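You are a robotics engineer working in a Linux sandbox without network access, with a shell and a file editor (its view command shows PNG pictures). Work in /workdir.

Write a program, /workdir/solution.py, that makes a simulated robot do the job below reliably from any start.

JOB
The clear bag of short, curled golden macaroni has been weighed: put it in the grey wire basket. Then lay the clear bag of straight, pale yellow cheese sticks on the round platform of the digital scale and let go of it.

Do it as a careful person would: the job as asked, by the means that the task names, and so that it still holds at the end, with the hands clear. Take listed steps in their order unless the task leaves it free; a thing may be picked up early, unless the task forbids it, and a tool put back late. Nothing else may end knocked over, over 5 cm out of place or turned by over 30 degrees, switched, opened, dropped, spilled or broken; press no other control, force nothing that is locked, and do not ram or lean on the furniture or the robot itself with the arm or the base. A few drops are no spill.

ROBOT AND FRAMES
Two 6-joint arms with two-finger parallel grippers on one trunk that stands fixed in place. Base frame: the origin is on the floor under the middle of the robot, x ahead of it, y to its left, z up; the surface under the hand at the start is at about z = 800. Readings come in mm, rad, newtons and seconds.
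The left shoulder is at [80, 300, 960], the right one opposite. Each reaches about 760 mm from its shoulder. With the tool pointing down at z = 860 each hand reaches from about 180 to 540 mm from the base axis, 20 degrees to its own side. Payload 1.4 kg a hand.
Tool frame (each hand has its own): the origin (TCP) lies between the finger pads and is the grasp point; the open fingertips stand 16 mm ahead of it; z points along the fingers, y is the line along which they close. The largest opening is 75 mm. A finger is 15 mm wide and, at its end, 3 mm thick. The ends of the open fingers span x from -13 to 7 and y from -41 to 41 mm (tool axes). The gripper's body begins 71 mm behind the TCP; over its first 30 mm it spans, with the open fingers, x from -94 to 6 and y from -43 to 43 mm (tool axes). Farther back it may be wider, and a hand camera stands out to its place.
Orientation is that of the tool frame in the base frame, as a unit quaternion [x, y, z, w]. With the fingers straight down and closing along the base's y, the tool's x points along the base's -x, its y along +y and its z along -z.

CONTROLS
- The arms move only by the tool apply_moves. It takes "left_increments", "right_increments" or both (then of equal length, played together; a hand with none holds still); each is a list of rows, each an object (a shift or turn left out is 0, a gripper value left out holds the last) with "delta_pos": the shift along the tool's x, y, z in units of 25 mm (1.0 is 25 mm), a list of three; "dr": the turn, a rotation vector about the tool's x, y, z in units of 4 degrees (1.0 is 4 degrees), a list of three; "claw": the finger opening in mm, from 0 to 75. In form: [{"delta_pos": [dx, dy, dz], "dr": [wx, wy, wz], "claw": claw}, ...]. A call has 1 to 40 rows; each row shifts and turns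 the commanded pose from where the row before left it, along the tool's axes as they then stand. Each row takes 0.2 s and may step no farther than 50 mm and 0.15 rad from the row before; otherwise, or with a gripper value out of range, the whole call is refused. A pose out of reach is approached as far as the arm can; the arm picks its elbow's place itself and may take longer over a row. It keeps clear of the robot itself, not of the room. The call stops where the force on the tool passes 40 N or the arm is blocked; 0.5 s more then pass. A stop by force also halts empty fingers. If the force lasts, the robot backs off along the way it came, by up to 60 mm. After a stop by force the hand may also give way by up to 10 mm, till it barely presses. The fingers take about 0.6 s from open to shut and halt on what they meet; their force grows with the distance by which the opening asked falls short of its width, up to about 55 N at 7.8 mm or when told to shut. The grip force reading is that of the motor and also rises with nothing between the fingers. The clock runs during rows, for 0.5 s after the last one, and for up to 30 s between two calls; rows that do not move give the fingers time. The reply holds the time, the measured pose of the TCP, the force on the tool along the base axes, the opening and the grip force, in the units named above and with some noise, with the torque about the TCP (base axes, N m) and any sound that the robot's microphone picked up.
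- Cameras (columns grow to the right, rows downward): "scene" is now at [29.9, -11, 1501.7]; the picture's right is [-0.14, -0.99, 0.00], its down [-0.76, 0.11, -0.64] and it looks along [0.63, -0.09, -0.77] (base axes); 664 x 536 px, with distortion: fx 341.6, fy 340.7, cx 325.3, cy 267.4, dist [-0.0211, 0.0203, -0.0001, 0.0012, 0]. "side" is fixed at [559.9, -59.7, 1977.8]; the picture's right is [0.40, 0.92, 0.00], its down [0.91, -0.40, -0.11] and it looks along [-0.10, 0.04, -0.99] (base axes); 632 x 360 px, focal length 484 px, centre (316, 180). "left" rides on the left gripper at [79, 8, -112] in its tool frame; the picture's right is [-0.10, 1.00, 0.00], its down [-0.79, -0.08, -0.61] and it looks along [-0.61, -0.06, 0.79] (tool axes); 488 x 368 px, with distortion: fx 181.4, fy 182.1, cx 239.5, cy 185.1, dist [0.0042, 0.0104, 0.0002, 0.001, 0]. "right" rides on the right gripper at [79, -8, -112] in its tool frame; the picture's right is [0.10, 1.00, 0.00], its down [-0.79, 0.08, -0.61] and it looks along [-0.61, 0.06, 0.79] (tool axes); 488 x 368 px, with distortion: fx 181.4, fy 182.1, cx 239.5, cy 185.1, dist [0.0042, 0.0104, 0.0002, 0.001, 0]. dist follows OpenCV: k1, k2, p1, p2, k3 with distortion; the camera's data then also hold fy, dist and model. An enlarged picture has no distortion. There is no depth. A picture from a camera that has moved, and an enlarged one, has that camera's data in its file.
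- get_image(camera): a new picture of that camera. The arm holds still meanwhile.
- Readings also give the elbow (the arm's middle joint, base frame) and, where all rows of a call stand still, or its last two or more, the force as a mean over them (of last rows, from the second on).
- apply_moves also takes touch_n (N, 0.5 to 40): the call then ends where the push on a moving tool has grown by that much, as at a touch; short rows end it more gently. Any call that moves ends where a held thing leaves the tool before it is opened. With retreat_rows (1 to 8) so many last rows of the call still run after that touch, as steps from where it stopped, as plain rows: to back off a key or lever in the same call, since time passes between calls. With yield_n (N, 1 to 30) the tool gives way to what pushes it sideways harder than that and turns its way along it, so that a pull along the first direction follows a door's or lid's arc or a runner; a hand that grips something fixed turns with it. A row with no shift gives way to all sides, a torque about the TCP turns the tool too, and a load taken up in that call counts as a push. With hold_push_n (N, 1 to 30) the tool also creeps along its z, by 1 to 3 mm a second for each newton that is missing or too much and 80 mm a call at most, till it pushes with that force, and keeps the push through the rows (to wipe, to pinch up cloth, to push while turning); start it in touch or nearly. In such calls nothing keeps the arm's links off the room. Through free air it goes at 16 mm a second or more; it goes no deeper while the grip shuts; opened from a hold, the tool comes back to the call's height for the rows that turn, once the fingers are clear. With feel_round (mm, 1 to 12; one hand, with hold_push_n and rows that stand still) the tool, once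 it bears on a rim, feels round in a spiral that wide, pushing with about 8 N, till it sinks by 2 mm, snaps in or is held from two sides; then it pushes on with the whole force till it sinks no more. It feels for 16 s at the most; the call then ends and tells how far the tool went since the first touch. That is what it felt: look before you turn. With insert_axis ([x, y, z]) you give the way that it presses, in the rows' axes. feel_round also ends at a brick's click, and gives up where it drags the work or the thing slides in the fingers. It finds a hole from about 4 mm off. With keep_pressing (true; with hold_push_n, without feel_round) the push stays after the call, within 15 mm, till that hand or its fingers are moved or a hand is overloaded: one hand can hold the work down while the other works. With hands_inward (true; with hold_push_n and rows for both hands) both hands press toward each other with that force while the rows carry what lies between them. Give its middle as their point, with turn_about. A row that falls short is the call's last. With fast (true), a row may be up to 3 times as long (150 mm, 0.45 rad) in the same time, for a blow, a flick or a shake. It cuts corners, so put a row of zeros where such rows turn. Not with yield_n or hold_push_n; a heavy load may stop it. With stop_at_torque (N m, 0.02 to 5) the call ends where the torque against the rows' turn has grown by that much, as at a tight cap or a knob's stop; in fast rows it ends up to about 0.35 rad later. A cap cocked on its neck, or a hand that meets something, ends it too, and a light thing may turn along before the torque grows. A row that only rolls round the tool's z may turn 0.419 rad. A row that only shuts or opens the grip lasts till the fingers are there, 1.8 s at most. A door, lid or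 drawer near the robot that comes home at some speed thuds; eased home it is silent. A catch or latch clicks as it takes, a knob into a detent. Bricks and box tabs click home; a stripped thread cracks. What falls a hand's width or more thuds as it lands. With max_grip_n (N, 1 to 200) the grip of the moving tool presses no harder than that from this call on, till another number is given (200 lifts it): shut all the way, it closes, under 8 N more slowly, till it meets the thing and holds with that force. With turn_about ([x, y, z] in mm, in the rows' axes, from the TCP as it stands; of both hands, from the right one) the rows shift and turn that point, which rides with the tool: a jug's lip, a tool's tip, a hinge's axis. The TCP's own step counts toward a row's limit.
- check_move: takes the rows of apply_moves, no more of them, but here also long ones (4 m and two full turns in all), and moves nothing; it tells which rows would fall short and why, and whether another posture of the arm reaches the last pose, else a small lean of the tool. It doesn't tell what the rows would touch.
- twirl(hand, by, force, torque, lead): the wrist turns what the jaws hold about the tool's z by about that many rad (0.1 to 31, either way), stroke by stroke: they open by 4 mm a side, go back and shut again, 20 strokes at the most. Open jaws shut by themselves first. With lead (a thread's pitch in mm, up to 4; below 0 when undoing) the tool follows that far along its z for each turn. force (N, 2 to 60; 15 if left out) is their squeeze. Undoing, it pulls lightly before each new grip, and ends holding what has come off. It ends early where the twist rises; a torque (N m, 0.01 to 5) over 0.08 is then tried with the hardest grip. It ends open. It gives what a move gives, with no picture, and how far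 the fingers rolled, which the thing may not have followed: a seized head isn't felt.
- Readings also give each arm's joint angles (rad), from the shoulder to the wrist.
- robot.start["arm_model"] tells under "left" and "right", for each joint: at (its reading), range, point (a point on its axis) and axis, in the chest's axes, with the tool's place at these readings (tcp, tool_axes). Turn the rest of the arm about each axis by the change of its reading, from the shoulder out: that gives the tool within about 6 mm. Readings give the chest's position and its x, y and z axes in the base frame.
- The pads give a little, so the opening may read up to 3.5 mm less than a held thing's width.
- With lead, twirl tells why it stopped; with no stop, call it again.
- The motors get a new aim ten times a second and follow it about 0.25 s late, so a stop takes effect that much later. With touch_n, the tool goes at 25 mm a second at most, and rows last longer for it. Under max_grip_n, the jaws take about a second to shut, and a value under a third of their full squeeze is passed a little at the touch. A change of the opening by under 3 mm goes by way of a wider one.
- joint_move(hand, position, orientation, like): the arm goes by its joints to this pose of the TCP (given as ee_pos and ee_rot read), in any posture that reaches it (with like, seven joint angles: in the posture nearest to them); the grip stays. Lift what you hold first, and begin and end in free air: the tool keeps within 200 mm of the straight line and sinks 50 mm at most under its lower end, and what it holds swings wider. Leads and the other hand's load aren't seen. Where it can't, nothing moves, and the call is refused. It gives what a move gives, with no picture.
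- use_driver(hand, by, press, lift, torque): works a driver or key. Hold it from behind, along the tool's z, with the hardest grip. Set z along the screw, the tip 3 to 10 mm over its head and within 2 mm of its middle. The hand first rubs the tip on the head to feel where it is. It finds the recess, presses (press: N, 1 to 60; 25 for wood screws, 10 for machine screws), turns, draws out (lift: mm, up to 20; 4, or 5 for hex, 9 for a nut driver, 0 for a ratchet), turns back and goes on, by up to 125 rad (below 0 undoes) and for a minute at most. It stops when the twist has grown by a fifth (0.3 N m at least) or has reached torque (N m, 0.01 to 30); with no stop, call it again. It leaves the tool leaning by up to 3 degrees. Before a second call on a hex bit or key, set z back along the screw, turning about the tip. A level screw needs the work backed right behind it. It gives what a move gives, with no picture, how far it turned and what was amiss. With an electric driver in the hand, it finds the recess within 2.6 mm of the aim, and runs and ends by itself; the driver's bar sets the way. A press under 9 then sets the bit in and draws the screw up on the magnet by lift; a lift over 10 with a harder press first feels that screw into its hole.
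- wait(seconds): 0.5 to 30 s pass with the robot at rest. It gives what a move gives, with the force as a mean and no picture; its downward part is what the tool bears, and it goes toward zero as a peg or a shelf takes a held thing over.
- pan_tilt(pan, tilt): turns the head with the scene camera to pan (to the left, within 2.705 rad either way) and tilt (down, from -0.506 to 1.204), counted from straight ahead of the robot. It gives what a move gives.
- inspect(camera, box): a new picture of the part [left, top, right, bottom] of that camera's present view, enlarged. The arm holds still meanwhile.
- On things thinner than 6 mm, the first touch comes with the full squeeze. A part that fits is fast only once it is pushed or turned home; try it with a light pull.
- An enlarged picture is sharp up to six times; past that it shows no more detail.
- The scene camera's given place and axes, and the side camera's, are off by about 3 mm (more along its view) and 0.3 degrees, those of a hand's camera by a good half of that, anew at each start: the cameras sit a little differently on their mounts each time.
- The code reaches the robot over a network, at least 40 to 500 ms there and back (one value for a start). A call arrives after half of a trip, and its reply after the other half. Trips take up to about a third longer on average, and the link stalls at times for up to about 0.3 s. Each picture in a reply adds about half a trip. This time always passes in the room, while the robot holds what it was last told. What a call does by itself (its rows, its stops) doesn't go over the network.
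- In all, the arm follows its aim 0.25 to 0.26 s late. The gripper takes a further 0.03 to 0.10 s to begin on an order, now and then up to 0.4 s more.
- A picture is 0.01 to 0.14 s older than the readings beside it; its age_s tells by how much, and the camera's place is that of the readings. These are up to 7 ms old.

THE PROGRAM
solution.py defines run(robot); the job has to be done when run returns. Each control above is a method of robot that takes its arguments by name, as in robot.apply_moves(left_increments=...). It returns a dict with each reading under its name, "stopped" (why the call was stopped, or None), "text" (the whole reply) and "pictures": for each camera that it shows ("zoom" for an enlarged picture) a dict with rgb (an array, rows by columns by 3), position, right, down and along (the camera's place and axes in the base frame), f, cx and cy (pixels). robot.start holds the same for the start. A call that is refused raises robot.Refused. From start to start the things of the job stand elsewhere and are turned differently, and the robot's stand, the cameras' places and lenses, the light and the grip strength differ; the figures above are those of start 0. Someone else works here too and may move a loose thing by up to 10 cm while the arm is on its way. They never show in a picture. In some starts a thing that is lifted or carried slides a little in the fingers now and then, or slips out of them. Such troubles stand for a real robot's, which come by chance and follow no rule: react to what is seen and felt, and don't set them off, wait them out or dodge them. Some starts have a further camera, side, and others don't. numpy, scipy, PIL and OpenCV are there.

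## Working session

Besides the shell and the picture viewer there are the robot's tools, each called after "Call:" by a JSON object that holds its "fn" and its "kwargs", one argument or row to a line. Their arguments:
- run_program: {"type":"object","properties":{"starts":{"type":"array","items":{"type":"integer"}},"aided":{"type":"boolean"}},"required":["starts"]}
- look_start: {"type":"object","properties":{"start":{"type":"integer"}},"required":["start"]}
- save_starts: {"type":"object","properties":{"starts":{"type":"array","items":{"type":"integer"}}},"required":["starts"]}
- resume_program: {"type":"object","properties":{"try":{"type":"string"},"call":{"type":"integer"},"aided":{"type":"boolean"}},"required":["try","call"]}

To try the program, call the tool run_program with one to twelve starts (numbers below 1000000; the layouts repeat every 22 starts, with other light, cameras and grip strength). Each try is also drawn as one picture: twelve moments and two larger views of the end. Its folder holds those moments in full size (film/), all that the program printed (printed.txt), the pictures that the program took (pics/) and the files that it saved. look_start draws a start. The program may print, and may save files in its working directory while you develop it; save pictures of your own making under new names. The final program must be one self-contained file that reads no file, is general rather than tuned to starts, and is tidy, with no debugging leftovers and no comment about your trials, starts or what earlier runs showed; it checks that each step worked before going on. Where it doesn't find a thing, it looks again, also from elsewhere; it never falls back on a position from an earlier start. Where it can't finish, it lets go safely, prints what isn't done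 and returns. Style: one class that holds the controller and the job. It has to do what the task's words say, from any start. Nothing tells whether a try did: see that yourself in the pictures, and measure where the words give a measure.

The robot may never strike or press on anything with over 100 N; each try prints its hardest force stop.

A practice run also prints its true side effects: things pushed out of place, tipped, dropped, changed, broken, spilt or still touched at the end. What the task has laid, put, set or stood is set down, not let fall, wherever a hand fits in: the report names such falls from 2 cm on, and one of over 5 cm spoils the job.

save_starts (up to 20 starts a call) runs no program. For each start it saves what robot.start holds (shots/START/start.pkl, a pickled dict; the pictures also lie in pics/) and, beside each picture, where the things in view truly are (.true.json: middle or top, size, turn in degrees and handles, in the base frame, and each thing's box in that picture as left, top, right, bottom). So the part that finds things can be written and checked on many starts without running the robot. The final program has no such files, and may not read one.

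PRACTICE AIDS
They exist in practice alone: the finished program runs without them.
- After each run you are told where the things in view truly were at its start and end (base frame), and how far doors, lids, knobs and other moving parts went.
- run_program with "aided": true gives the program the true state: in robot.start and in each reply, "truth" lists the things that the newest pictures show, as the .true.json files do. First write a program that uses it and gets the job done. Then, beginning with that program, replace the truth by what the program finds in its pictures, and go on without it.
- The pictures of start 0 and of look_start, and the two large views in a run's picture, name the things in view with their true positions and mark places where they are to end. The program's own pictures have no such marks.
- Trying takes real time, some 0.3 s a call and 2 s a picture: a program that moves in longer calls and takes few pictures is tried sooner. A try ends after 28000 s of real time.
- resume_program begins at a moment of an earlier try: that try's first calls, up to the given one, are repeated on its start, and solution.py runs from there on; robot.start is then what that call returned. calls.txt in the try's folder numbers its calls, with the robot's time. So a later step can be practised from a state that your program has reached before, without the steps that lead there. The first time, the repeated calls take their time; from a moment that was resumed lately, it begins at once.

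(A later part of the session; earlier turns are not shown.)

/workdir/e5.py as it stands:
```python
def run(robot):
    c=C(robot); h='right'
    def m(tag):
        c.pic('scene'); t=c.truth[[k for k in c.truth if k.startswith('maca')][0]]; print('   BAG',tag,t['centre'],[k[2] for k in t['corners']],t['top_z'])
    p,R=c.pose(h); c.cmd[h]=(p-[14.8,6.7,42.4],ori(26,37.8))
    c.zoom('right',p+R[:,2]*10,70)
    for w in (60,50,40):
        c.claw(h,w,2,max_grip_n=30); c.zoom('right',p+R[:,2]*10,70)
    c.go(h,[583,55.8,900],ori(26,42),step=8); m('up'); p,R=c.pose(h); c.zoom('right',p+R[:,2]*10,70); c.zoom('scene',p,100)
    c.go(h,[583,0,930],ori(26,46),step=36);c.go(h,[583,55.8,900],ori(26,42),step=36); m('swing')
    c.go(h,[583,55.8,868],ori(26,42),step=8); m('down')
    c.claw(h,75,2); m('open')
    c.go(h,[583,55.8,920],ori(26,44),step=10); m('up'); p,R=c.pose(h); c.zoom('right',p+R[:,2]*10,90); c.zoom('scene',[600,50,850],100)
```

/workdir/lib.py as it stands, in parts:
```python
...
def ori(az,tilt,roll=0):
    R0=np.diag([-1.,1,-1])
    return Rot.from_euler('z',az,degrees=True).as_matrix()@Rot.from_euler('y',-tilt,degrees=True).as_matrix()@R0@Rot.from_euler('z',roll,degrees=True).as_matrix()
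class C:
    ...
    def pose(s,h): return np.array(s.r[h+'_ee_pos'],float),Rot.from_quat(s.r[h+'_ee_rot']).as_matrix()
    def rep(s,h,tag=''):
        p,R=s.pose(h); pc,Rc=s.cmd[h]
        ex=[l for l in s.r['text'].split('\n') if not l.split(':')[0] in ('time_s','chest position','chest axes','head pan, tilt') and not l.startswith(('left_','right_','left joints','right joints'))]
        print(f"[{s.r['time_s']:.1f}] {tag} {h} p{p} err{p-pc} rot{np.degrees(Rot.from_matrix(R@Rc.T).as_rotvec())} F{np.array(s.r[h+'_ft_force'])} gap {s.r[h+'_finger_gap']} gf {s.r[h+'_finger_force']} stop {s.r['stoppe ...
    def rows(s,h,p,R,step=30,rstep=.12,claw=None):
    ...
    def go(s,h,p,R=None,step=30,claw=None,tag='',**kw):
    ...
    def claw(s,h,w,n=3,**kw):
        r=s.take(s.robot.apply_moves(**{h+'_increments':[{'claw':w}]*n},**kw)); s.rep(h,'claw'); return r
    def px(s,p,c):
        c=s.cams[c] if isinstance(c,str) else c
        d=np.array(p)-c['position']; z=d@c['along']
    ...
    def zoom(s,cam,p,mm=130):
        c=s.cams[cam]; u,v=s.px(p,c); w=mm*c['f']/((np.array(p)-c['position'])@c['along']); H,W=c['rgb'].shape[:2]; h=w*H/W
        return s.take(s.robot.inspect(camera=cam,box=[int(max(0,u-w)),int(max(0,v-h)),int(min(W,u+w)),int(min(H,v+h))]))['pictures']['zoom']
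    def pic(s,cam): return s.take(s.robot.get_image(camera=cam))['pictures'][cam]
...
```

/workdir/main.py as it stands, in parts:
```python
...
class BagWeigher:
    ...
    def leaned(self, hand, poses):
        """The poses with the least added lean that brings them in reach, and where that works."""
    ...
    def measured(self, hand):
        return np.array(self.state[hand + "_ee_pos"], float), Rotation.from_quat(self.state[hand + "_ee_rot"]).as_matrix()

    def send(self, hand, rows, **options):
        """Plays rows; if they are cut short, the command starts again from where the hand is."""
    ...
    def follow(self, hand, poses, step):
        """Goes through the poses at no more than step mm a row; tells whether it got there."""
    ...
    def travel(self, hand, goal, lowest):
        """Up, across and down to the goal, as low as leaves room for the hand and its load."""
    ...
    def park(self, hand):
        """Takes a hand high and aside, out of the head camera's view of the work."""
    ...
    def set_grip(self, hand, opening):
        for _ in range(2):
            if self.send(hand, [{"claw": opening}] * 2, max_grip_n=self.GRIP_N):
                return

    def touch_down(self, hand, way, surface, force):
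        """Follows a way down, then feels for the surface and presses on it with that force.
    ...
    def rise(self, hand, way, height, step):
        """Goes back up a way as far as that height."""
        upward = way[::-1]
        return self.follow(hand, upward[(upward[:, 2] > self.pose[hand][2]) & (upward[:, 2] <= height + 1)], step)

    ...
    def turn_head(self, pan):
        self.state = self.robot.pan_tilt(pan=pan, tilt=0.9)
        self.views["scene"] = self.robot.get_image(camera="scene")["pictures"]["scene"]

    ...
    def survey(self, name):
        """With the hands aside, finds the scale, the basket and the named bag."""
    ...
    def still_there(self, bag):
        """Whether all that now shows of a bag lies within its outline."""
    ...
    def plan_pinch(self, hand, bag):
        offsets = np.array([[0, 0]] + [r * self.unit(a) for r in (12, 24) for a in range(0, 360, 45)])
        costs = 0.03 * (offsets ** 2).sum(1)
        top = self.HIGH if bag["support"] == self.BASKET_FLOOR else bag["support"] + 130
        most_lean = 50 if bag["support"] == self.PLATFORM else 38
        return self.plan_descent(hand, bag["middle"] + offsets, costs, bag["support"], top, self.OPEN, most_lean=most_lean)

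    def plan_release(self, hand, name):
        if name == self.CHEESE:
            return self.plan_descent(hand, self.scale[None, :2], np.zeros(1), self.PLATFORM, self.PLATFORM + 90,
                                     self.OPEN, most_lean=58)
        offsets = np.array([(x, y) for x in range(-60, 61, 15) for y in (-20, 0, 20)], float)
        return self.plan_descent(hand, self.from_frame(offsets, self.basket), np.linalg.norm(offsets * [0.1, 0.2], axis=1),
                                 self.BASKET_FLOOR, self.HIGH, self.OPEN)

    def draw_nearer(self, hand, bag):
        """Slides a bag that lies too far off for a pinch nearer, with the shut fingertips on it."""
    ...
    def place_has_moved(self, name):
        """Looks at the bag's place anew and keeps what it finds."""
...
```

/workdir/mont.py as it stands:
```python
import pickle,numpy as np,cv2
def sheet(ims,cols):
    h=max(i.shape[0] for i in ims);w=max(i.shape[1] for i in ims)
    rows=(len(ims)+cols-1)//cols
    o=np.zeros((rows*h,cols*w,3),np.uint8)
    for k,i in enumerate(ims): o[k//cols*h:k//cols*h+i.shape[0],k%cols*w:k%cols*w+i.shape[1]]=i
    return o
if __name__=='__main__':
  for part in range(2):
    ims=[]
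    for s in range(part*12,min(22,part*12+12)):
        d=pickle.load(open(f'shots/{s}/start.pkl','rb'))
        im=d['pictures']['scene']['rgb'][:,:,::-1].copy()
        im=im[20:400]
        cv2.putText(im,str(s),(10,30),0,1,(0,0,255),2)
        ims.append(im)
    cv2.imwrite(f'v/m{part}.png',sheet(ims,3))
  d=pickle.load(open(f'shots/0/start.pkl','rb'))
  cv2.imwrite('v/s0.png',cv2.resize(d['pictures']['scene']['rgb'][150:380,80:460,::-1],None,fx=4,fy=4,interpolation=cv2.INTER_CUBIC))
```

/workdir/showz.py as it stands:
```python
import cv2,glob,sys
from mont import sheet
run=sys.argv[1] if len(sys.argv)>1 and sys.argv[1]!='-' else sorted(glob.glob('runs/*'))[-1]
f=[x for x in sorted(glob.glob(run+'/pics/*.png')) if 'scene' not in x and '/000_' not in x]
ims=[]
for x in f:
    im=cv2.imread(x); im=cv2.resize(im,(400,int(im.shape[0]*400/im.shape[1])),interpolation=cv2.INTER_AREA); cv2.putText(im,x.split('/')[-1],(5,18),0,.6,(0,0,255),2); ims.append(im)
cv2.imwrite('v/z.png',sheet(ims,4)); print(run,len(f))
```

View /workdir/v/z.png

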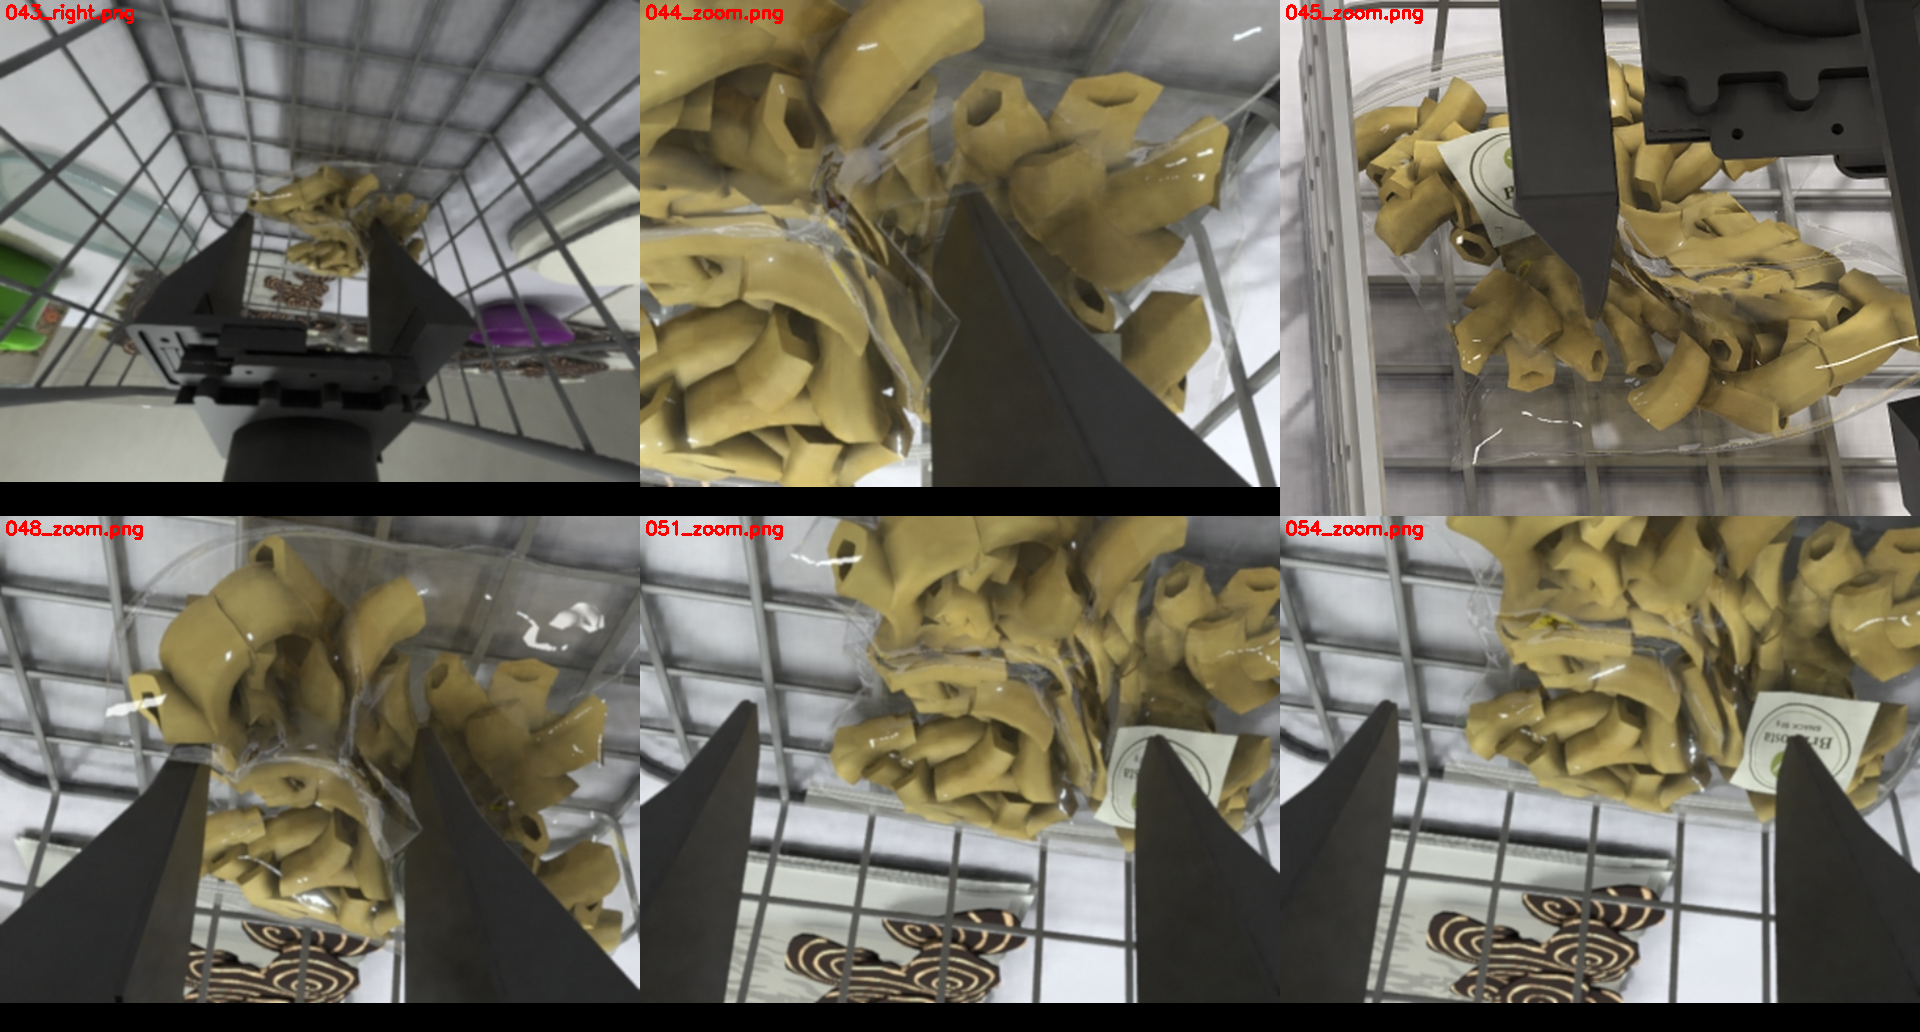

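```bash
cd /workdir && sed -i "s/    p,R=c.pose(h); c.cmd\[h\]=(p-/    c.pic(h); p,R=c.pose(h); c.cmd[h]=(p-/" e5.py && python - <<'EOF'
s=open('/workdir/e5.py').read()
s=s.replace("c.zoom('right',p+R[:,2]*10,70)","hz(70)").replace("c.zoom('right',p+R[:,2]*10,90)","hz(90)")
s=s.replace("    c.pic(h); p,R","    def hz(w): robot.inspect(camera=h,box=[240-int(w*1.3),200-w,240+int(w*1.3),200+w])\n    p,R")
open('/workdir/e5.py','w').write(s)
EOF
cat lib.py e5.py > solution.py
```

```text
(no output)
```

Call:
{"fn": "resume_program", "kwargs": {
  "try": "008_start10",
  "call": 18,
  "aided": true
}}

```text
start 10: the program ran to its end; ended at 43 s after 22 calls; force stops 0; side effects: none; picture: runs/013_start10/film.png
truly, at the start (base frame, mm): macaroni snack bag middle [615.0, 59.0, 851.0], turned -90.0 degrees; delivery basket middle [560.0, -180.0, 875.0], turned 0.0 degrees; cheese stick bag middle [567.0, 238.0, 813.0], turned -92.0 degrees; round scale platform middle [600.0, 50.0, 831.0], turned -90.0 degrees; power key middle [500.0, 31.0, 826.0], slid to -0.0 (shut 0.0, open 2.0); digital scale middle [570.0, 50.0, 814.0], turned -90.0 degrees; tare key middle [500.0, 8.0, 826.0], slid to -0.0 (shut 0.0, open 2.0); round flowered jar middle [619.0, -568.0, 886.0], turned 110.0 degrees; see-through lid middle [713.0, -391.0, 806.0], turned -42.0 degrees; bucket lid middle [622.0, -572.0, 981.0], turned -90.0 degrees
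truly, at the end (base frame, mm): macaroni snack bag middle [612.0, 53.0, 848.0]; delivery basket middle [560.0, -180.0, 875.0], turned 0.0 degrees; cheese stick bag middle [567.0, 238.0, 813.0], turned -92.0 degrees; round scale platform middle [599.0, 51.0, 831.0], turned -91.0 degrees; digital scale middle [570.0, 50.0, 814.0], turned -90.0 degrees; power key middle [500.0, 31.0, 826.0], slid to -0.0 (shut 0.0, open 2.0); tare key middle [500.0, 8.0, 826.0], slid to -0.0 (shut 0.0, open 2.0); snack label middle [815.0, 147.0, 809.0], turned -80.0 degrees; label bowl middle [822.0, 143.0, 822.0], turned -90.0 degrees; snack label middle [826.0, 141.0, 810.0], turned -112.0 degrees; label backing middle [826.0, 141.0, 810.0], turned -112.0 degrees; spiral cracker middle [761.0, -165.0, 816.0], turned -80.0 degrees; tape dispenser middle [873.0, 44.0, 822.0], turned -86.0 degrees; spiral cracker middle [783.0, -162.0, 823.0], turned 29.0 degrees; tape roll middle [888.0, 45.0, 833.0], turned to 0.0 degrees (shut 0.0, open 360.0); spiral cracker middle [812.0, -161.0, 816.0], turned 10.0 degrees
truly, parts that move: power key slides from 0 (shut) to 2 (open) mm: -0 at the start, -0 to -0 on the way, -0 at the end; tare key slides from 0 (shut) to 2 (open) mm: -0 at the start, -0 to -0 on the way, -0 at the end; tape roll turns from 0 (shut) to 360 (open) degrees: 0 at the start, 0 to 0 on the way, 0 at the end
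[28.6] claw right p[588.4  57.9 858.7] err[16.9  7.1 41.6] rot[ 2.5 -5.3 -0.6] F[-11.3  -8.5   4.8] gap 62.7 gf 0.3 stop None []
[30.0] claw right p[593.7  57.7 864.6] err[22.2  6.9 47.5] rot[ 2.9 -6.6 -0.8] F[8.5 6.1 1.6] gap 53.0 gf 0.1 stop stopped in row 2 (right hand): the held thing left the tool; the commanded pose is now the measured one ['stopped in row 2 (right hand): the held thing left the tool; the commanded pose is now the measured one']
[31.8] claw right p[593.2  58.5 866.9] err[21.7  7.7 49.8] rot[ 2.9 -6.7 -0.8] F[4.  2.  0.7] gap 38.4 gf 1.0 stop None []
[34.8]  right p[593.7  58.5 939. ] err[10.7  2.7 39. ] rot[ 2.4 -5.2 -0.7] F[5.7 4.1 1.5] gap 39.7 gf 0.1 stop None []
   BAG up [612.0, 53.0, 848.0] [840.0, 843.0, 858.0, 840.0] 868.0
[36.5]  right p[589.4   4.1 965.6] err[ 6.4  4.1 35.6] rot[ 2.2 -4.8 -0.5] F[8.5 4.5 2. ] gap 39.7 gf 0.0 stop None []
[37.5]  right p[593.4  58.2 946.7] err[10.4  2.4 46.7] rot[ 2.6 -5.9 -0.4] F[-11.7  -8.9  -2.2] gap 39.7 gf 0.0 stop None []
   BAG swing [612.0, 53.0, 848.0] [840.0, 843.0, 858.0, 840.0] 868.0
[39.1]  right p[595.6  60.3 915. ] err[12.6  4.5 47. ] rot[ 2.2 -5.4 -0.4] F[2.6 1.1 1.2] gap 39.7 gf 0.1 stop None []
   BAG down [612.0, 53.0, 848.0] [840.0, 843.0, 858.0, 840.0] 868.0
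[40.6] claw right p[595.6  59.4 912.9] err[12.6  3.6 44.9] rot[ 2.1 -5.3 -0.6] F[3.5 2.4 1.7] gap 75.1 gf 0.1 stop None []
   BAG open [612.0, 53.0, 848.0] [840.0, 843.0, 858.0, 840.0] 868.0
[42.6]  right p[591.5  56.6 950.9] err[ 8.5  0.8 30.9] rot[ 1.8 -4.5 -0.7] F[ 7.   5.3 -0.5] gap 75.1 gf 0.1 stop None []
   BAG up [612.0, 53.0, 848.0] [840.0, 843.0, 858.0, 840.0] 868.0
```

```bash
cd /workdir && python showz.py
```

```text
runs/013_start10 8
```

```bash
cd /workdir && sed -i "s/for w in (60,50,40):/for w in (35,):/; s/c.claw(h,w,2,max_grip_n=30)/c.claw(h,w,3,max_grip_n=30)/" e5.py && python - <<'EOF'
s=open('/workdir/lib.py').read()
s=s.replace("s.rep(h,'claw'); return r","s.rep(h,'claw')\n        if r['stopped']: s.cmd[h]=s.pose(h)\n        return r")
s=s.replace(" stop {s.r['stopped']}\",ex)","\",[e[:90] for e in ex])")
open('/workdir/lib.py','w').write(s)
EOF
cat lib.py e5.py > solution.py
```

```text
(no output)
```

Call:
{"fn": "resume_program", "kwargs": {
  "try": "008_start10",
  "call": 18,
  "aided": true
}}

```text
start 10: the program ran to its end; ended at 40 s after 18 calls; force stops 0; side effects: none; picture: runs/014_start10/film.png
truly, at the start (base frame, mm): macaroni snack bag middle [615.0, 59.0, 851.0], turned -90.0 degrees; delivery basket middle [560.0, -180.0, 875.0], turned 0.0 degrees; cheese stick bag middle [567.0, 238.0, 813.0], turned -92.0 degrees; round scale platform middle [600.0, 50.0, 831.0], turned -90.0 degrees; power key middle [500.0, 31.0, 826.0], slid to -0.0 (shut 0.0, open 2.0); digital scale middle [570.0, 50.0, 814.0], turned -90.0 degrees; tare key middle [500.0, 8.0, 826.0], slid to -0.0 (shut 0.0, open 2.0); round flowered jar middle [619.0, -568.0, 886.0], turned 110.0 degrees; see-through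 lid middle [713.0, -391.0, 806.0], turned -42.0 degrees; bucket lid middle [622.0, -572.0, 981.0], turned -90.0 degrees
truly, at the end (base frame, mm): macaroni snack bag middle [602.0, 53.0, 848.0]; delivery basket middle [560.0, -189.0, 875.0], turned 3.0 degrees; cheese stick bag middle [567.0, 238.0, 813.0], turned -92.0 degrees; round scale platform middle [599.0, 50.0, 831.0], turned -92.0 degrees; digital scale middle [570.0, 50.0, 814.0], turned -90.0 degrees; power key middle [500.0, 31.0, 826.0], slid to -0.0 (shut 0.0, open 2.0); tare key middle [500.0, 8.0, 826.0], slid to -0.0 (shut 0.0, open 2.0); snack label middle [815.0, 147.0, 809.0], turned -80.0 degrees; label bowl middle [822.0, 143.0, 822.0], turned -90.0 degrees; snack label middle [826.0, 141.0, 810.0], turned -112.0 degrees; label backing middle [826.0, 141.0, 810.0], turned -112.0 degrees; spiral cracker middle [761.0, -165.0, 816.0], turned -80.0 degrees; tape dispenser middle [873.0, 44.0, 822.0], turned -86.0 degrees; spiral cracker middle [783.0, -162.0, 823.0], turned 29.0 degrees; tape roll middle [888.0, 45.0, 833.0], turned to 0.0 degrees (shut 0.0, open 360.0); spiral cracker middle [812.0, -161.0, 816.0], turned 10.0 degrees
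truly, parts that move: power key slides from 0 (shut) to 2 (open) mm: -0 at the start, -0 to -0 on the way, -0 at the end; tare key slides from 0 (shut) to 2 (open) mm: -0 at the start, -0 to -0 on the way, -0 at the end; tape roll turns from 0 (shut) to 360 (open) degrees: 0 at the start, 0 to 0 on the way, 0 at the end
[29.1] claw right p[589.2  57.  858.7] err[17.7  6.2 41.6] rot[ 2.2 -5.5 -0.9] F[1.2 0.5 6.6] gap 35.2 gf 3.5 []
[31.2]  right p[583.1  53.  867.7] err[  0.1  -2.8 -32.3] rot[-0.6  0.7 -0.3] F[9.1 6.3 0.7] gap 34.9 gf 0.3 ['stopped in row 7 (right hand): the held thing left the tool; the commanded pose is now the']
   BAG up [604.0, 49.0, 848.0] [839.0, 840.0, 867.0, 841.0] 874.0
[33.1]  right p[576.1   5.  916.8] err[ -6.9   5.  -13.2] rot[-0.3  1.9  0.1] F[ 3.8  3.8 -1.3] gap 34.9 gf 0.9 []
[34.3]  right p[577.8  55.7 898.1] err[-5.2 -0.1 -1.9] rot[-0.   0.4  0.3] F[-12.   -9.3  -1.8] gap 34.9 gf 0.0 []
   BAG swing [600.0, 53.0, 878.0] [873.0, 872.0, 889.0, 869.0] 899.0
[35.9]  right p[579.3  57.7 872. ] err[-3.7  1.9  4. ] rot[0.1 0.4 0.3] F[-1.6 -2.1  2.5] gap 34.9 gf 0.4 []
   BAG down [602.0, 54.0, 851.0] [847.0, 843.0, 863.0, 843.0] 873.0
[37.4] claw right p[580.4  57.  871.7] err[-2.6  1.2  3.7] rot[0.2 0.3 0.2] F[1.9 0.3 1.7] gap 74.7 gf 0.2 []
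   BAG open [602.0, 54.0, 848.0] [839.0, 843.0, 861.0, 842.0] 869.0
[39.4]  right p[581.2  57.3 910.2] err[-1.8  1.5 -9.8] rot[-0.2  0.9  0.2] F[-4.3 -2.2 -2.5] gap 74.7 gf 0.0 []
   BAG up [602.0, 54.0, 848.0] [840.0, 845.0, 854.0, 841.0] 867.0
```

```bash
cd /workdir && python showz.py
```

```text
runs/014_start10 6
```

View /workdir/v/z.png

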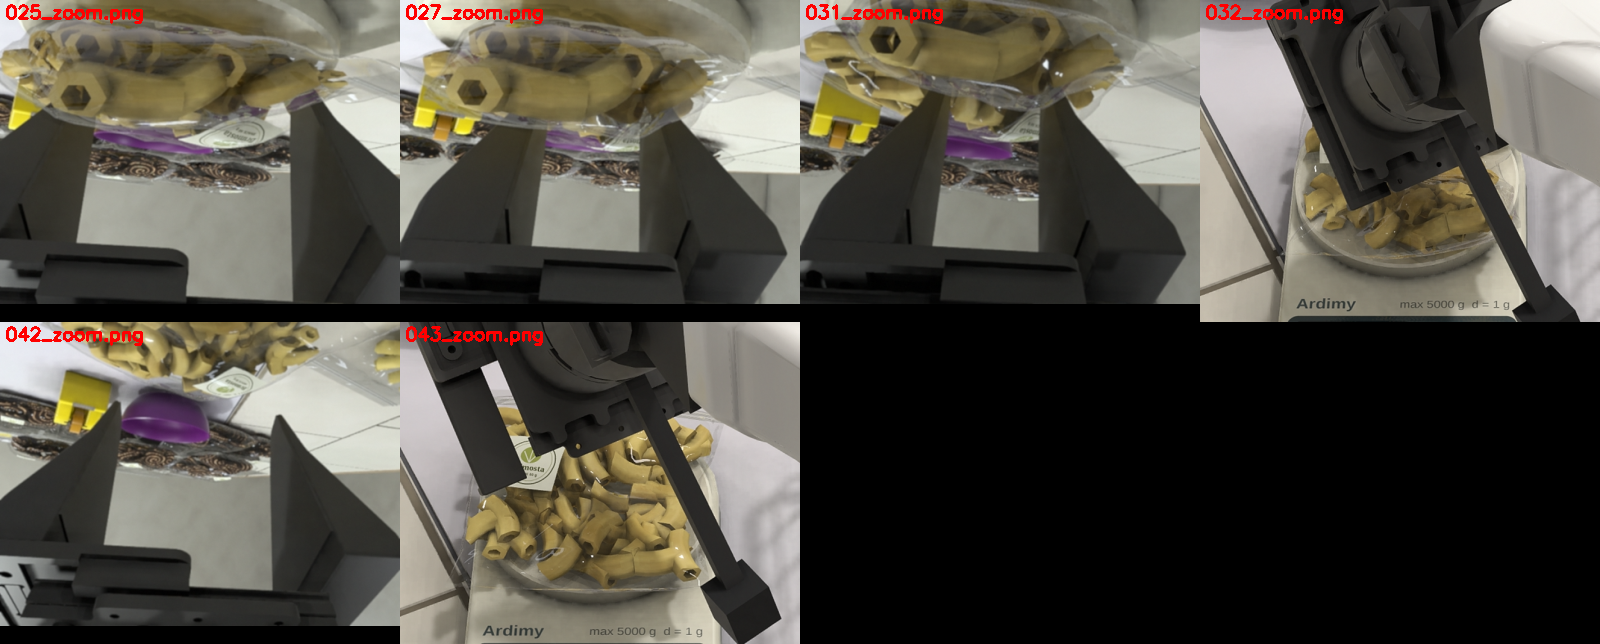

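```bash
cd /workdir && cat > e5.py <<'EOF'
def run(robot):
    c=C(robot); h='right'
    def m(tag):
        c.pic('scene'); t=c.truth[[k for k in c.truth if k.startswith('maca')][0]]; print('   BAG',tag,t['centre'],[k[2] for k in t['corners']],t['top_z'])
    def hz(w): robot.inspect(camera=h,box=[240-int(w*1.3),200-w,240+int(w*1.3),200+w])
    p,R=c.pose(h); c.cmd[h]=(p-[14.8,6.7,42.4],ori(26,37.8))
    c.claw(h,0,2,max_grip_n=GN); hz(70)
    c.go(h,[583,55.8,900],ori(26,42),step=8); m('up'); p,R=c.pose(h); hz(70)
    c.go(h,[583,85,930],ori(26,50),step=36);c.go(h,[583,55.8,900],ori(26,42),step=36); m('swing')
    c.go(h,[583,55.8,864],ori(26,42),step=8); m('down')
    c.claw(h,75,2); m('open')
    c.go(h,[583,55.8,920],ori(26,44),step=10); m('up'); p,R=c.pose(h); hz(110); c.zoom('scene',[600,50,850],100)
GN=5
EOF
cat lib.py e5.py > solution.py
```

```text
(no output)
```

Call:
{"fn": "resume_program", "kwargs": {
  "try": "008_start10",
  "call": 18,
  "aided": true
}}

```text
start 10: the program ran to its end; ended at 41 s after 16 calls; force stops 0; side effects: none; picture: runs/015_start10/film.png
truly, at the start (base frame, mm): macaroni snack bag middle [615.0, 59.0, 851.0], turned -90.0 degrees; delivery basket middle [560.0, -180.0, 875.0], turned 0.0 degrees; cheese stick bag middle [567.0, 238.0, 813.0], turned -92.0 degrees; round scale platform middle [600.0, 50.0, 831.0], turned -90.0 degrees; power key middle [500.0, 31.0, 826.0], slid to -0.0 (shut 0.0, open 2.0); digital scale middle [570.0, 50.0, 814.0], turned -90.0 degrees; tare key middle [500.0, 8.0, 826.0], slid to -0.0 (shut 0.0, open 2.0); round flowered jar middle [619.0, -568.0, 886.0], turned 110.0 degrees; see-through lid middle [713.0, -391.0, 806.0], turned -42.0 degrees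; bucket lid middle [622.0, -572.0, 981.0], turned -90.0 degrees
truly, at the end (base frame, mm): macaroni snack bag middle [618.0, 26.0, 848.0]; delivery basket middle [560.0, -180.0, 875.0], turned 0.0 degrees; cheese stick bag middle [567.0, 238.0, 813.0], turned -92.0 degrees; round scale platform middle [601.0, 50.0, 831.0], turned -92.0 degrees; digital scale middle [570.0, 50.0, 814.0], turned -90.0 degrees; power key middle [500.0, 31.0, 826.0], slid to -0.0 (shut 0.0, open 2.0); tare key middle [500.0, 8.0, 826.0], slid to -0.0 (shut 0.0, open 2.0); snack label middle [815.0, 147.0, 809.0], turned -80.0 degrees; label bowl middle [822.0, 143.0, 822.0], turned -90.0 degrees; snack label middle [826.0, 141.0, 810.0], turned -112.0 degrees; label backing middle [826.0, 141.0, 810.0], turned -112.0 degrees; spiral cracker middle [761.0, -165.0, 816.0], turned -80.0 degrees; tape dispenser middle [873.0, 44.0, 822.0], turned -86.0 degrees; spiral cracker middle [783.0, -162.0, 823.0], turned 29.0 degrees; tape roll middle [888.0, 45.0, 833.0], turned to 0.0 degrees (shut 0.0, open 360.0); spiral cracker middle [812.0, -161.0, 816.0], turned 10.0 degrees
truly, parts that move: power key slides from 0 (shut) to 2 (open) mm: -0 at the start, -0 to -0 on the way, -0 at the end; tare key slides from 0 (shut) to 2 (open) mm: -0 at the start, -0 to -0 on the way, -0 at the end; tape roll turns from 0 (shut) to 360 (open) degrees: 0 at the start, 0 to 0 on the way, 0 at the end
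[28.7] claw right p[588.8  56.3 859.1] err[17.3  5.5 42. ] rot[ 2.1 -5.5 -0.6] F[-10.7  -6.8   5.3] gap 44.2 gf 3.4 []
[32.4]  right p[582.2  56.  895.6] err[-0.8  0.2 -4.4] rot[-0.4  0.7  0. ] F[11.6  7.6 -0.1] gap 21.1 gf 2.9 []
   BAG up [602.0, 53.0, 869.0] [851.0, 875.0, 883.0, 868.0] 892.0
[33.6]  right p[583.1  55.4 896.1] err[  0.1 -29.6 -33.9] rot[-3.8  7.8 -0.1] F[0.4 0.7 0.7] gap 0.0 gf 0.0 ['stopped in row 1 (right hand): the held thing left the tool; the commanded pose is now the']
[34.5]  right p[581.5  54.  890.3] err[-1.5 -1.8 -9.7] rot[-0.5  0.9 -0.1] F[-0.4 -0.1 -0.8] gap 0.0 gf 0.0 []
   BAG swing [602.0, 51.0, 849.0] [842.0, 840.0, 847.0, 856.0] 868.0
[36.3]  right p[585.8  57.5 871.6] err[2.8 1.7 7.6] rot[ 0.7 -0.8 -0.2] F[7.5 4.3 2.6] gap 0.0 gf 0.2 []
   BAG down [604.0, 52.0, 849.0] [841.0, 841.0, 846.0, 871.0] 878.0
[37.9] claw right p[585.7  58.6 867. ] err[2.7 2.8 3. ] rot[ 0.9 -0.8 -0. ] F[0.6 1.  1.5] gap 75.1 gf 0.1 []
   BAG open [620.0, 27.0, 849.0] [841.0, 842.0, 848.0, 865.0] 872.0
[40.2]  right p[582.7  57.1 912.4] err[-0.3  1.3 -7.6] rot[-0.2  0.7  0. ] F[12.9  9.   2.3] gap 75.2 gf 0.1 []
   BAG up [618.0, 26.0, 848.0] [839.0, 841.0, 845.0, 855.0] 868.0
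```

```bash
cd /workdir && python showz.py
```

```text
runs/015_start10 4
```

View /workdir/v/z.png

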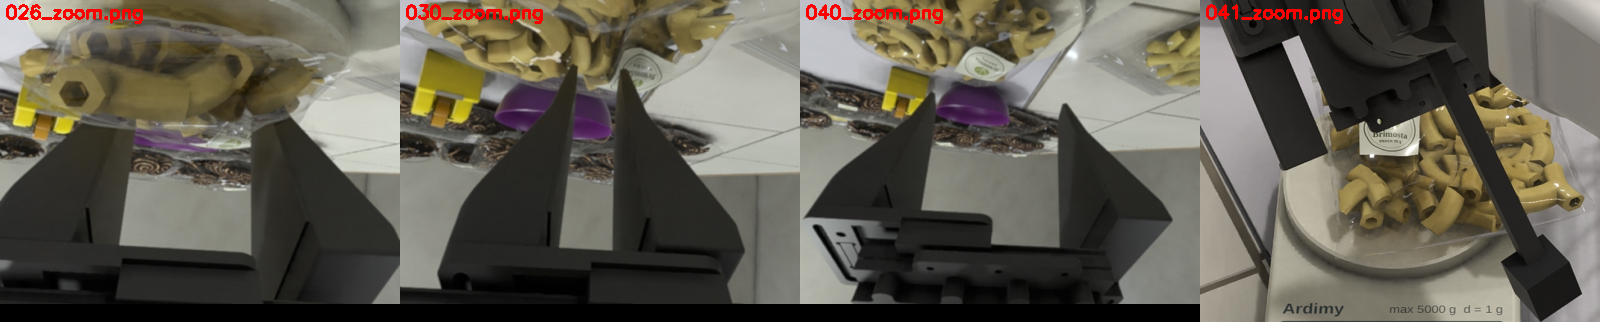

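```bash
cd /workdir && sed -i "s/c.claw(h,0,2,max_grip_n=GN)/c.claw(h,18,2,max_grip_n=30)/; s/\[583,55.8,864\]/[583,55.8,874]/" e5.py && cat lib.py e5.py > solution.py
```

```text
(no output)
```

Call:
{"fn": "resume_program", "kwargs": {
  "try": "008_start10",
  "call": 18,
  "aided": true
}}

```text
start 10: the program ran to its end; ended at 40 s after 16 calls; force stops 0; side effects: none; picture: runs/016_start10/film.png
truly, at the start (base frame, mm): macaroni snack bag middle [615.0, 59.0, 851.0], turned -90.0 degrees; delivery basket middle [560.0, -180.0, 875.0], turned 0.0 degrees; cheese stick bag middle [567.0, 238.0, 813.0], turned -92.0 degrees; round scale platform middle [600.0, 50.0, 831.0], turned -90.0 degrees; power key middle [500.0, 31.0, 826.0], slid to -0.0 (shut 0.0, open 2.0); digital scale middle [570.0, 50.0, 814.0], turned -90.0 degrees; tare key middle [500.0, 8.0, 826.0], slid to -0.0 (shut 0.0, open 2.0); round flowered jar middle [619.0, -568.0, 886.0], turned 110.0 degrees; see-through lid middle [713.0, -391.0, 806.0], turned -42.0 degrees; bucket lid middle [622.0, -572.0, 981.0], turned -90.0 degrees
truly, at the end (base frame, mm): macaroni snack bag middle [622.0, 30.0, 848.0]; delivery basket middle [560.0, -180.0, 875.0], turned 0.0 degrees; cheese stick bag middle [567.0, 238.0, 813.0], turned -92.0 degrees; round scale platform middle [600.0, 49.0, 831.0], turned -90.0 degrees; digital scale middle [570.0, 50.0, 814.0], turned -90.0 degrees; power key middle [500.0, 31.0, 826.0], slid to -0.0 (shut 0.0, open 2.0); tare key middle [500.0, 8.0, 826.0], slid to -0.0 (shut 0.0, open 2.0); snack label middle [815.0, 147.0, 809.0], turned -80.0 degrees; label bowl middle [822.0, 143.0, 822.0], turned -90.0 degrees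; snack label middle [826.0, 141.0, 810.0], turned -112.0 degrees; label backing middle [826.0, 141.0, 810.0], turned -112.0 degrees; spiral cracker middle [761.0, -165.0, 816.0], turned -80.0 degrees; tape dispenser middle [873.0, 44.0, 822.0], turned -86.0 degrees; spiral cracker middle [783.0, -162.0, 823.0], turned 29.0 degrees; tape roll middle [888.0, 45.0, 833.0], turned to 0.0 degrees (shut 0.0, open 360.0); spiral cracker middle [812.0, -161.0, 816.0], turned 10.0 degrees
truly, parts that move: power key slides from 0 (shut) to 2 (open) mm: -0 at the start, -0 to -0 on the way, -0 at the end; tare key slides from 0 (shut) to 2 (open) mm: -0 at the start, -0 to -0 on the way, -0 at the end; tape roll turns from 0 (shut) to 360 (open) degrees: 0 at the start, 0 to 0 on the way, 0 at the end
[29.4] claw right p[595.5  55.7 864.4] err[24.   4.9 47.3] rot[ 2.4 -6.7 -1.1] F[-10.4  -6.2  -0.3] gap 20.8 gf 0.7 ['stopped in row 2 (right hand): the held thing left the tool; the commanded pose is now the']
[31.3]  right p[581.4  55.5 901.9] err[-1.6 -0.3  1.9] rot[0.  0.3 0.2] F[-10.7  -8.6  -2.3] gap 17.6 gf 0.1 []
   BAG up [610.0, 50.0, 848.0] [839.0, 843.0, 863.0, 843.0] 870.0
[32.8]  right p[578.1  85.7 913.8] err[ -4.9   0.7 -16.2] rot[-0.9  2.1  0.8] F[9.6 7.7 1.3] gap 17.6 gf 0.1 []
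[33.8]  right p[577.8  59.6 904.4] err[-5.2  3.8  4.4] rot[ 0.5 -0.3  0.4] F[-11.   -7.8  -1.4] gap 17.6 gf 0.0 []
   BAG swing [610.0, 49.0, 849.0] [839.0, 845.0, 859.0, 842.0] 869.0
[35.5]  right p[578.7  60.3 877.7] err[-4.3  4.5  3.7] rot[0.2 0.3 0.4] F[3.9 3.8 2.2] gap 17.6 gf 0.1 []
   BAG down [610.0, 50.0, 848.0] [840.0, 844.0, 861.0, 843.0] 869.0
[37.2] claw right p[578.5  60.4 876.9] err[-4.5  4.6  2.9] rot[0.2 0.3 0.5] F[0.1 0.1 1.3] gap 74.6 gf 0.1 []
   BAG open [623.0, 30.0, 848.0] [840.0, 840.0, 846.0, 859.0] 868.0
[39.1]  right p[578.   60.1 910.6] err[-5.   4.3 -9.4] rot[-0.2  1.4  0.6] F[-6.1 -3.7 -2.4] gap 74.6 gf 0.1 []
   BAG up [622.0, 30.0, 848.0] [841.0, 840.0, 846.0, 853.0] 868.0
```

```bash
cd /workdir && python showz.py
```

```text
runs/016_start10 4
```

View /workdir/v/z.png

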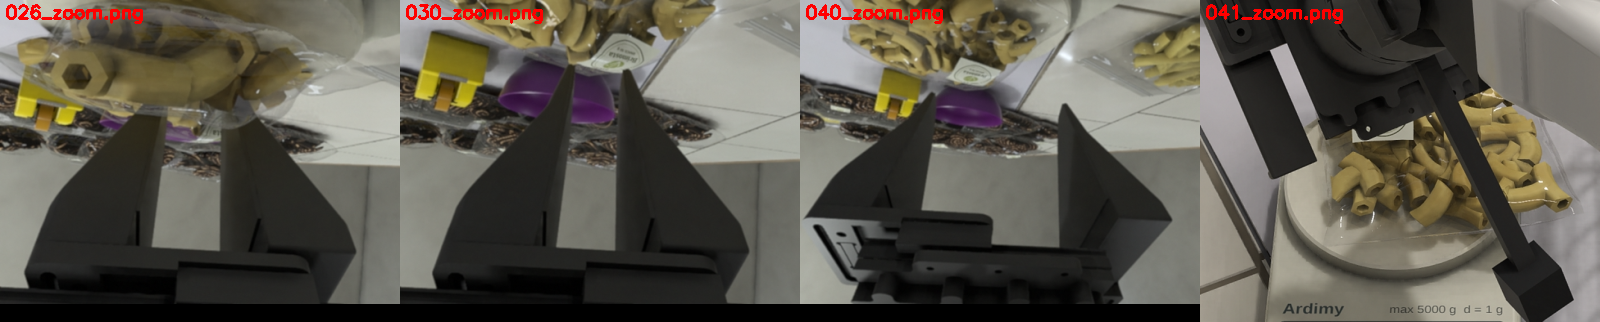

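```bash
cd /workdir && cat > lab.py <<'EOF'

import json, random
class Lab(BagWeigher):
    def truth(s,name):
        for t in s.state.get('truth') or []:
            if t['name'][:4]==name[:4]: s.tt[name]=t
        t=s.tt.get(name); return np.array(t['centre']) if t else np.zeros(3)
    def snap(s,hand,tag):
        r=s.robot.get_image(camera=hand); s.pics.append(dict(tag=tag,i=len(s.recs),pic=r['pictures'][hand],pose=s.measured(hand),gap=s.state[hand+'_finger_gap']))
        s.state=dict(s.state,truth=r.get('truth'))
    def lift(s,hand,way,z,step=8):
        p=s.pose[hand].copy(); p[:2]=way[-1,:2]; p[2]=z; p[4]=way[np.abs(way[:,2]-z).argmin(),4]; return s.follow(hand,s.leaned(hand,p)[0],step)
    def cycle(s,name,k):
        rng=s.rng
        for _ in range(4):
            bag=s.survey(name)
            hands=sorted(s.SIDE,key=lambda hand:np.linalg.norm(bag["middle"]-s.arms[hand]["pivot"]))
            hand=[h for h in hands if s.plan_release(h,name) is not None][0]
            way=s.plan_pinch(hand,bag)
            if way is None: s.draw_nearer(hand,bag); continue
            W,G,P=rng.choice(CONDS)
            s.set_grip(hand,W); s.travel(hand,way[0],s.HIGH-60)
            if s.still_there(bag): break
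        else: return
        rec=dict(name=name[:4],k=k,W=W,G=G,P=P,lean=round(way[-1,4]),sup=bag['support']); s.recs.append(rec)
        s.GRIP_N=G
        rec['td']=bool(s.touch_down(hand,way,bag['support'],P)); z=s.measured(hand)[0][2]
        rec.update(z=round(z-bag['support']),lag=round(z-s.pose[hand][2]),F=round(s.state[hand+'_ft_force'][2]))
        rec['closestop']=not s.send(hand,[{'claw':0}]*2,max_grip_n=G)
        if rec['closestop']: s.set_grip(hand,0)
        rec['g0']=s.state[hand+'_finger_gap']; s.carrier=hand
        rec['rise']=s.rise(hand,way,bag['support']+70,8); rec['g1']=s.state[hand+'_finger_gap']; s.snap(hand,'lifted')
        rec['up']=round(s.truth(name)[2]-bag['support'])
        if rec['up']<22 and rec['g1']<1:
            s.carrier=None; s.rise(hand,way,way[0,2],14); s.set_grip(hand,75); return False
        for _ in range(3):
            way=s.plan_release(hand,name); rec['trav']=s.travel(hand,way[0],s.PLATFORM+90); rec['g2']=s.state[hand+'_finger_gap']
            if not s.place_has_moved(name): break
        s.snap(hand,'over'); surf=s.BASKET_FLOOR if name==s.MACARONI else s.PLATFORM
        rec['hang']=round(s.measured(hand)[0][2]-s.truth(name)[2])
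        if rec['hang']>70:
            s.carrier=None; rec['lost']=True; s.set_grip(hand,75); return False
        s.touch_down(hand,way,surf,0); z=s.measured(hand)[0][2]; rec['zr']=round(z-surf); rec['rlean']=round(way[-1,4])
        B=rec['B']=rng.choice(BACK)
        s.lift(hand,way,z+B,6); rec['zb']=round(s.measured(hand)[0][2]-z); s.snap(hand,'before'); c0=s.truth(name); rec['h0']=round(c0[2]-surf)
        s.set_grip(hand,75); s.carrier=None; s.snap(hand,'opened'); c1=s.truth(name); rec['h1']=round(c1[2]-surf); rec['shift']=round(float(np.linalg.norm((c1-c0)[:2])))
        rec['tries']=[]
        for act in ('half','half','roll','jerk','full',None):
            s.lift(hand,way,z+B+30,10); s.snap(hand,'raised'); h=round(s.truth(name)[2]-surf); rec['tries'].append(h); s.pics[-1]['h']=h
            if h<22 or act is None: break
            s.lift(hand,way,z+B,8)
            if act=='half': s.set_grip(hand,35); s.set_grip(hand,75)
            if act=='full': s.set_grip(hand,0); s.set_grip(hand,75)
            if act=='roll':
                p=s.pose[hand].copy(); s.follow(hand,np.array([p+[0,0,0,0,0,15],p-[0,0,0,0,0,15],p]),20)
            if act=='jerk':
                d=(np.array([0,0,1.2])@s.command[hand][1]); s.send(hand,[{'delta_pos':d.tolist()},{},{'delta_pos':(-d).tolist()},{}]*2,fast=True)
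            s.snap(hand,'opened')
        s.rise(hand,way,way[0,2],14)
        if name==s.CHEESE: rec['off0']=(c0[:2]-s.scale[:2]).round().tolist(); rec['off']=(s.truth(name)[:2]-s.scale[:2]).round().tolist()
        return True
    def run(s):
        s.tt={}; s.recs=[]; s.pics=[]; s.rng=random.Random(str(s.state['left_ee_pos'])+str(s.state['right_ee_pos']))
        try:
            s.turn_head(0)
            for name in (s.MACARONI,s.CHEESE):
                n=0
                for k in range(4):
                    n+=bool(s.cycle(name,k))
                    if n>=2: break
            for h in s.SIDE: s.park(h)
        except s.Unfinished as e: print(e)
        finally:
            json.dump(s.recs,open('recs.json','w'),default=lambda o:o.item()); pickle.dump(s.pics,open('hand.pkl','wb'))
CONDS=[(75,30,8),(50,30,8),(75,14,8),(50,14,8)]
BACK=[12,20]
BagWeigher=Lab
EOF
cat > recs.py <<'EOF'
import json,glob,sys
R=[]
for pre in sys.argv[1:]:
  for f in sorted(glob.glob(f'runs/{pre}_*/recs.json')):
    for r in json.load(open(f)): r['s']=f.split('/')[1].replace('_start','.'); R.append(r)
keys='s name k W G P lean z lag F closestop g0 g1 up g2 hang zr B zb h0 h1 shift tries off0 off'.split()
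print(' '.join(keys))
for r in sorted(R,key=lambda r:(r['W'],r['G'],r['P'],r['k']>0,r['name'])):
    print(' '.join(str(r.get(k,'-')).replace(' ','').replace('False','.').replace('.0,',',').replace('.0]',']') for k in keys),'LOST' if r.get('lost') else '')
EOF
cat main.py dev.py lab.py > solution.py
```

```text
(no output)
```

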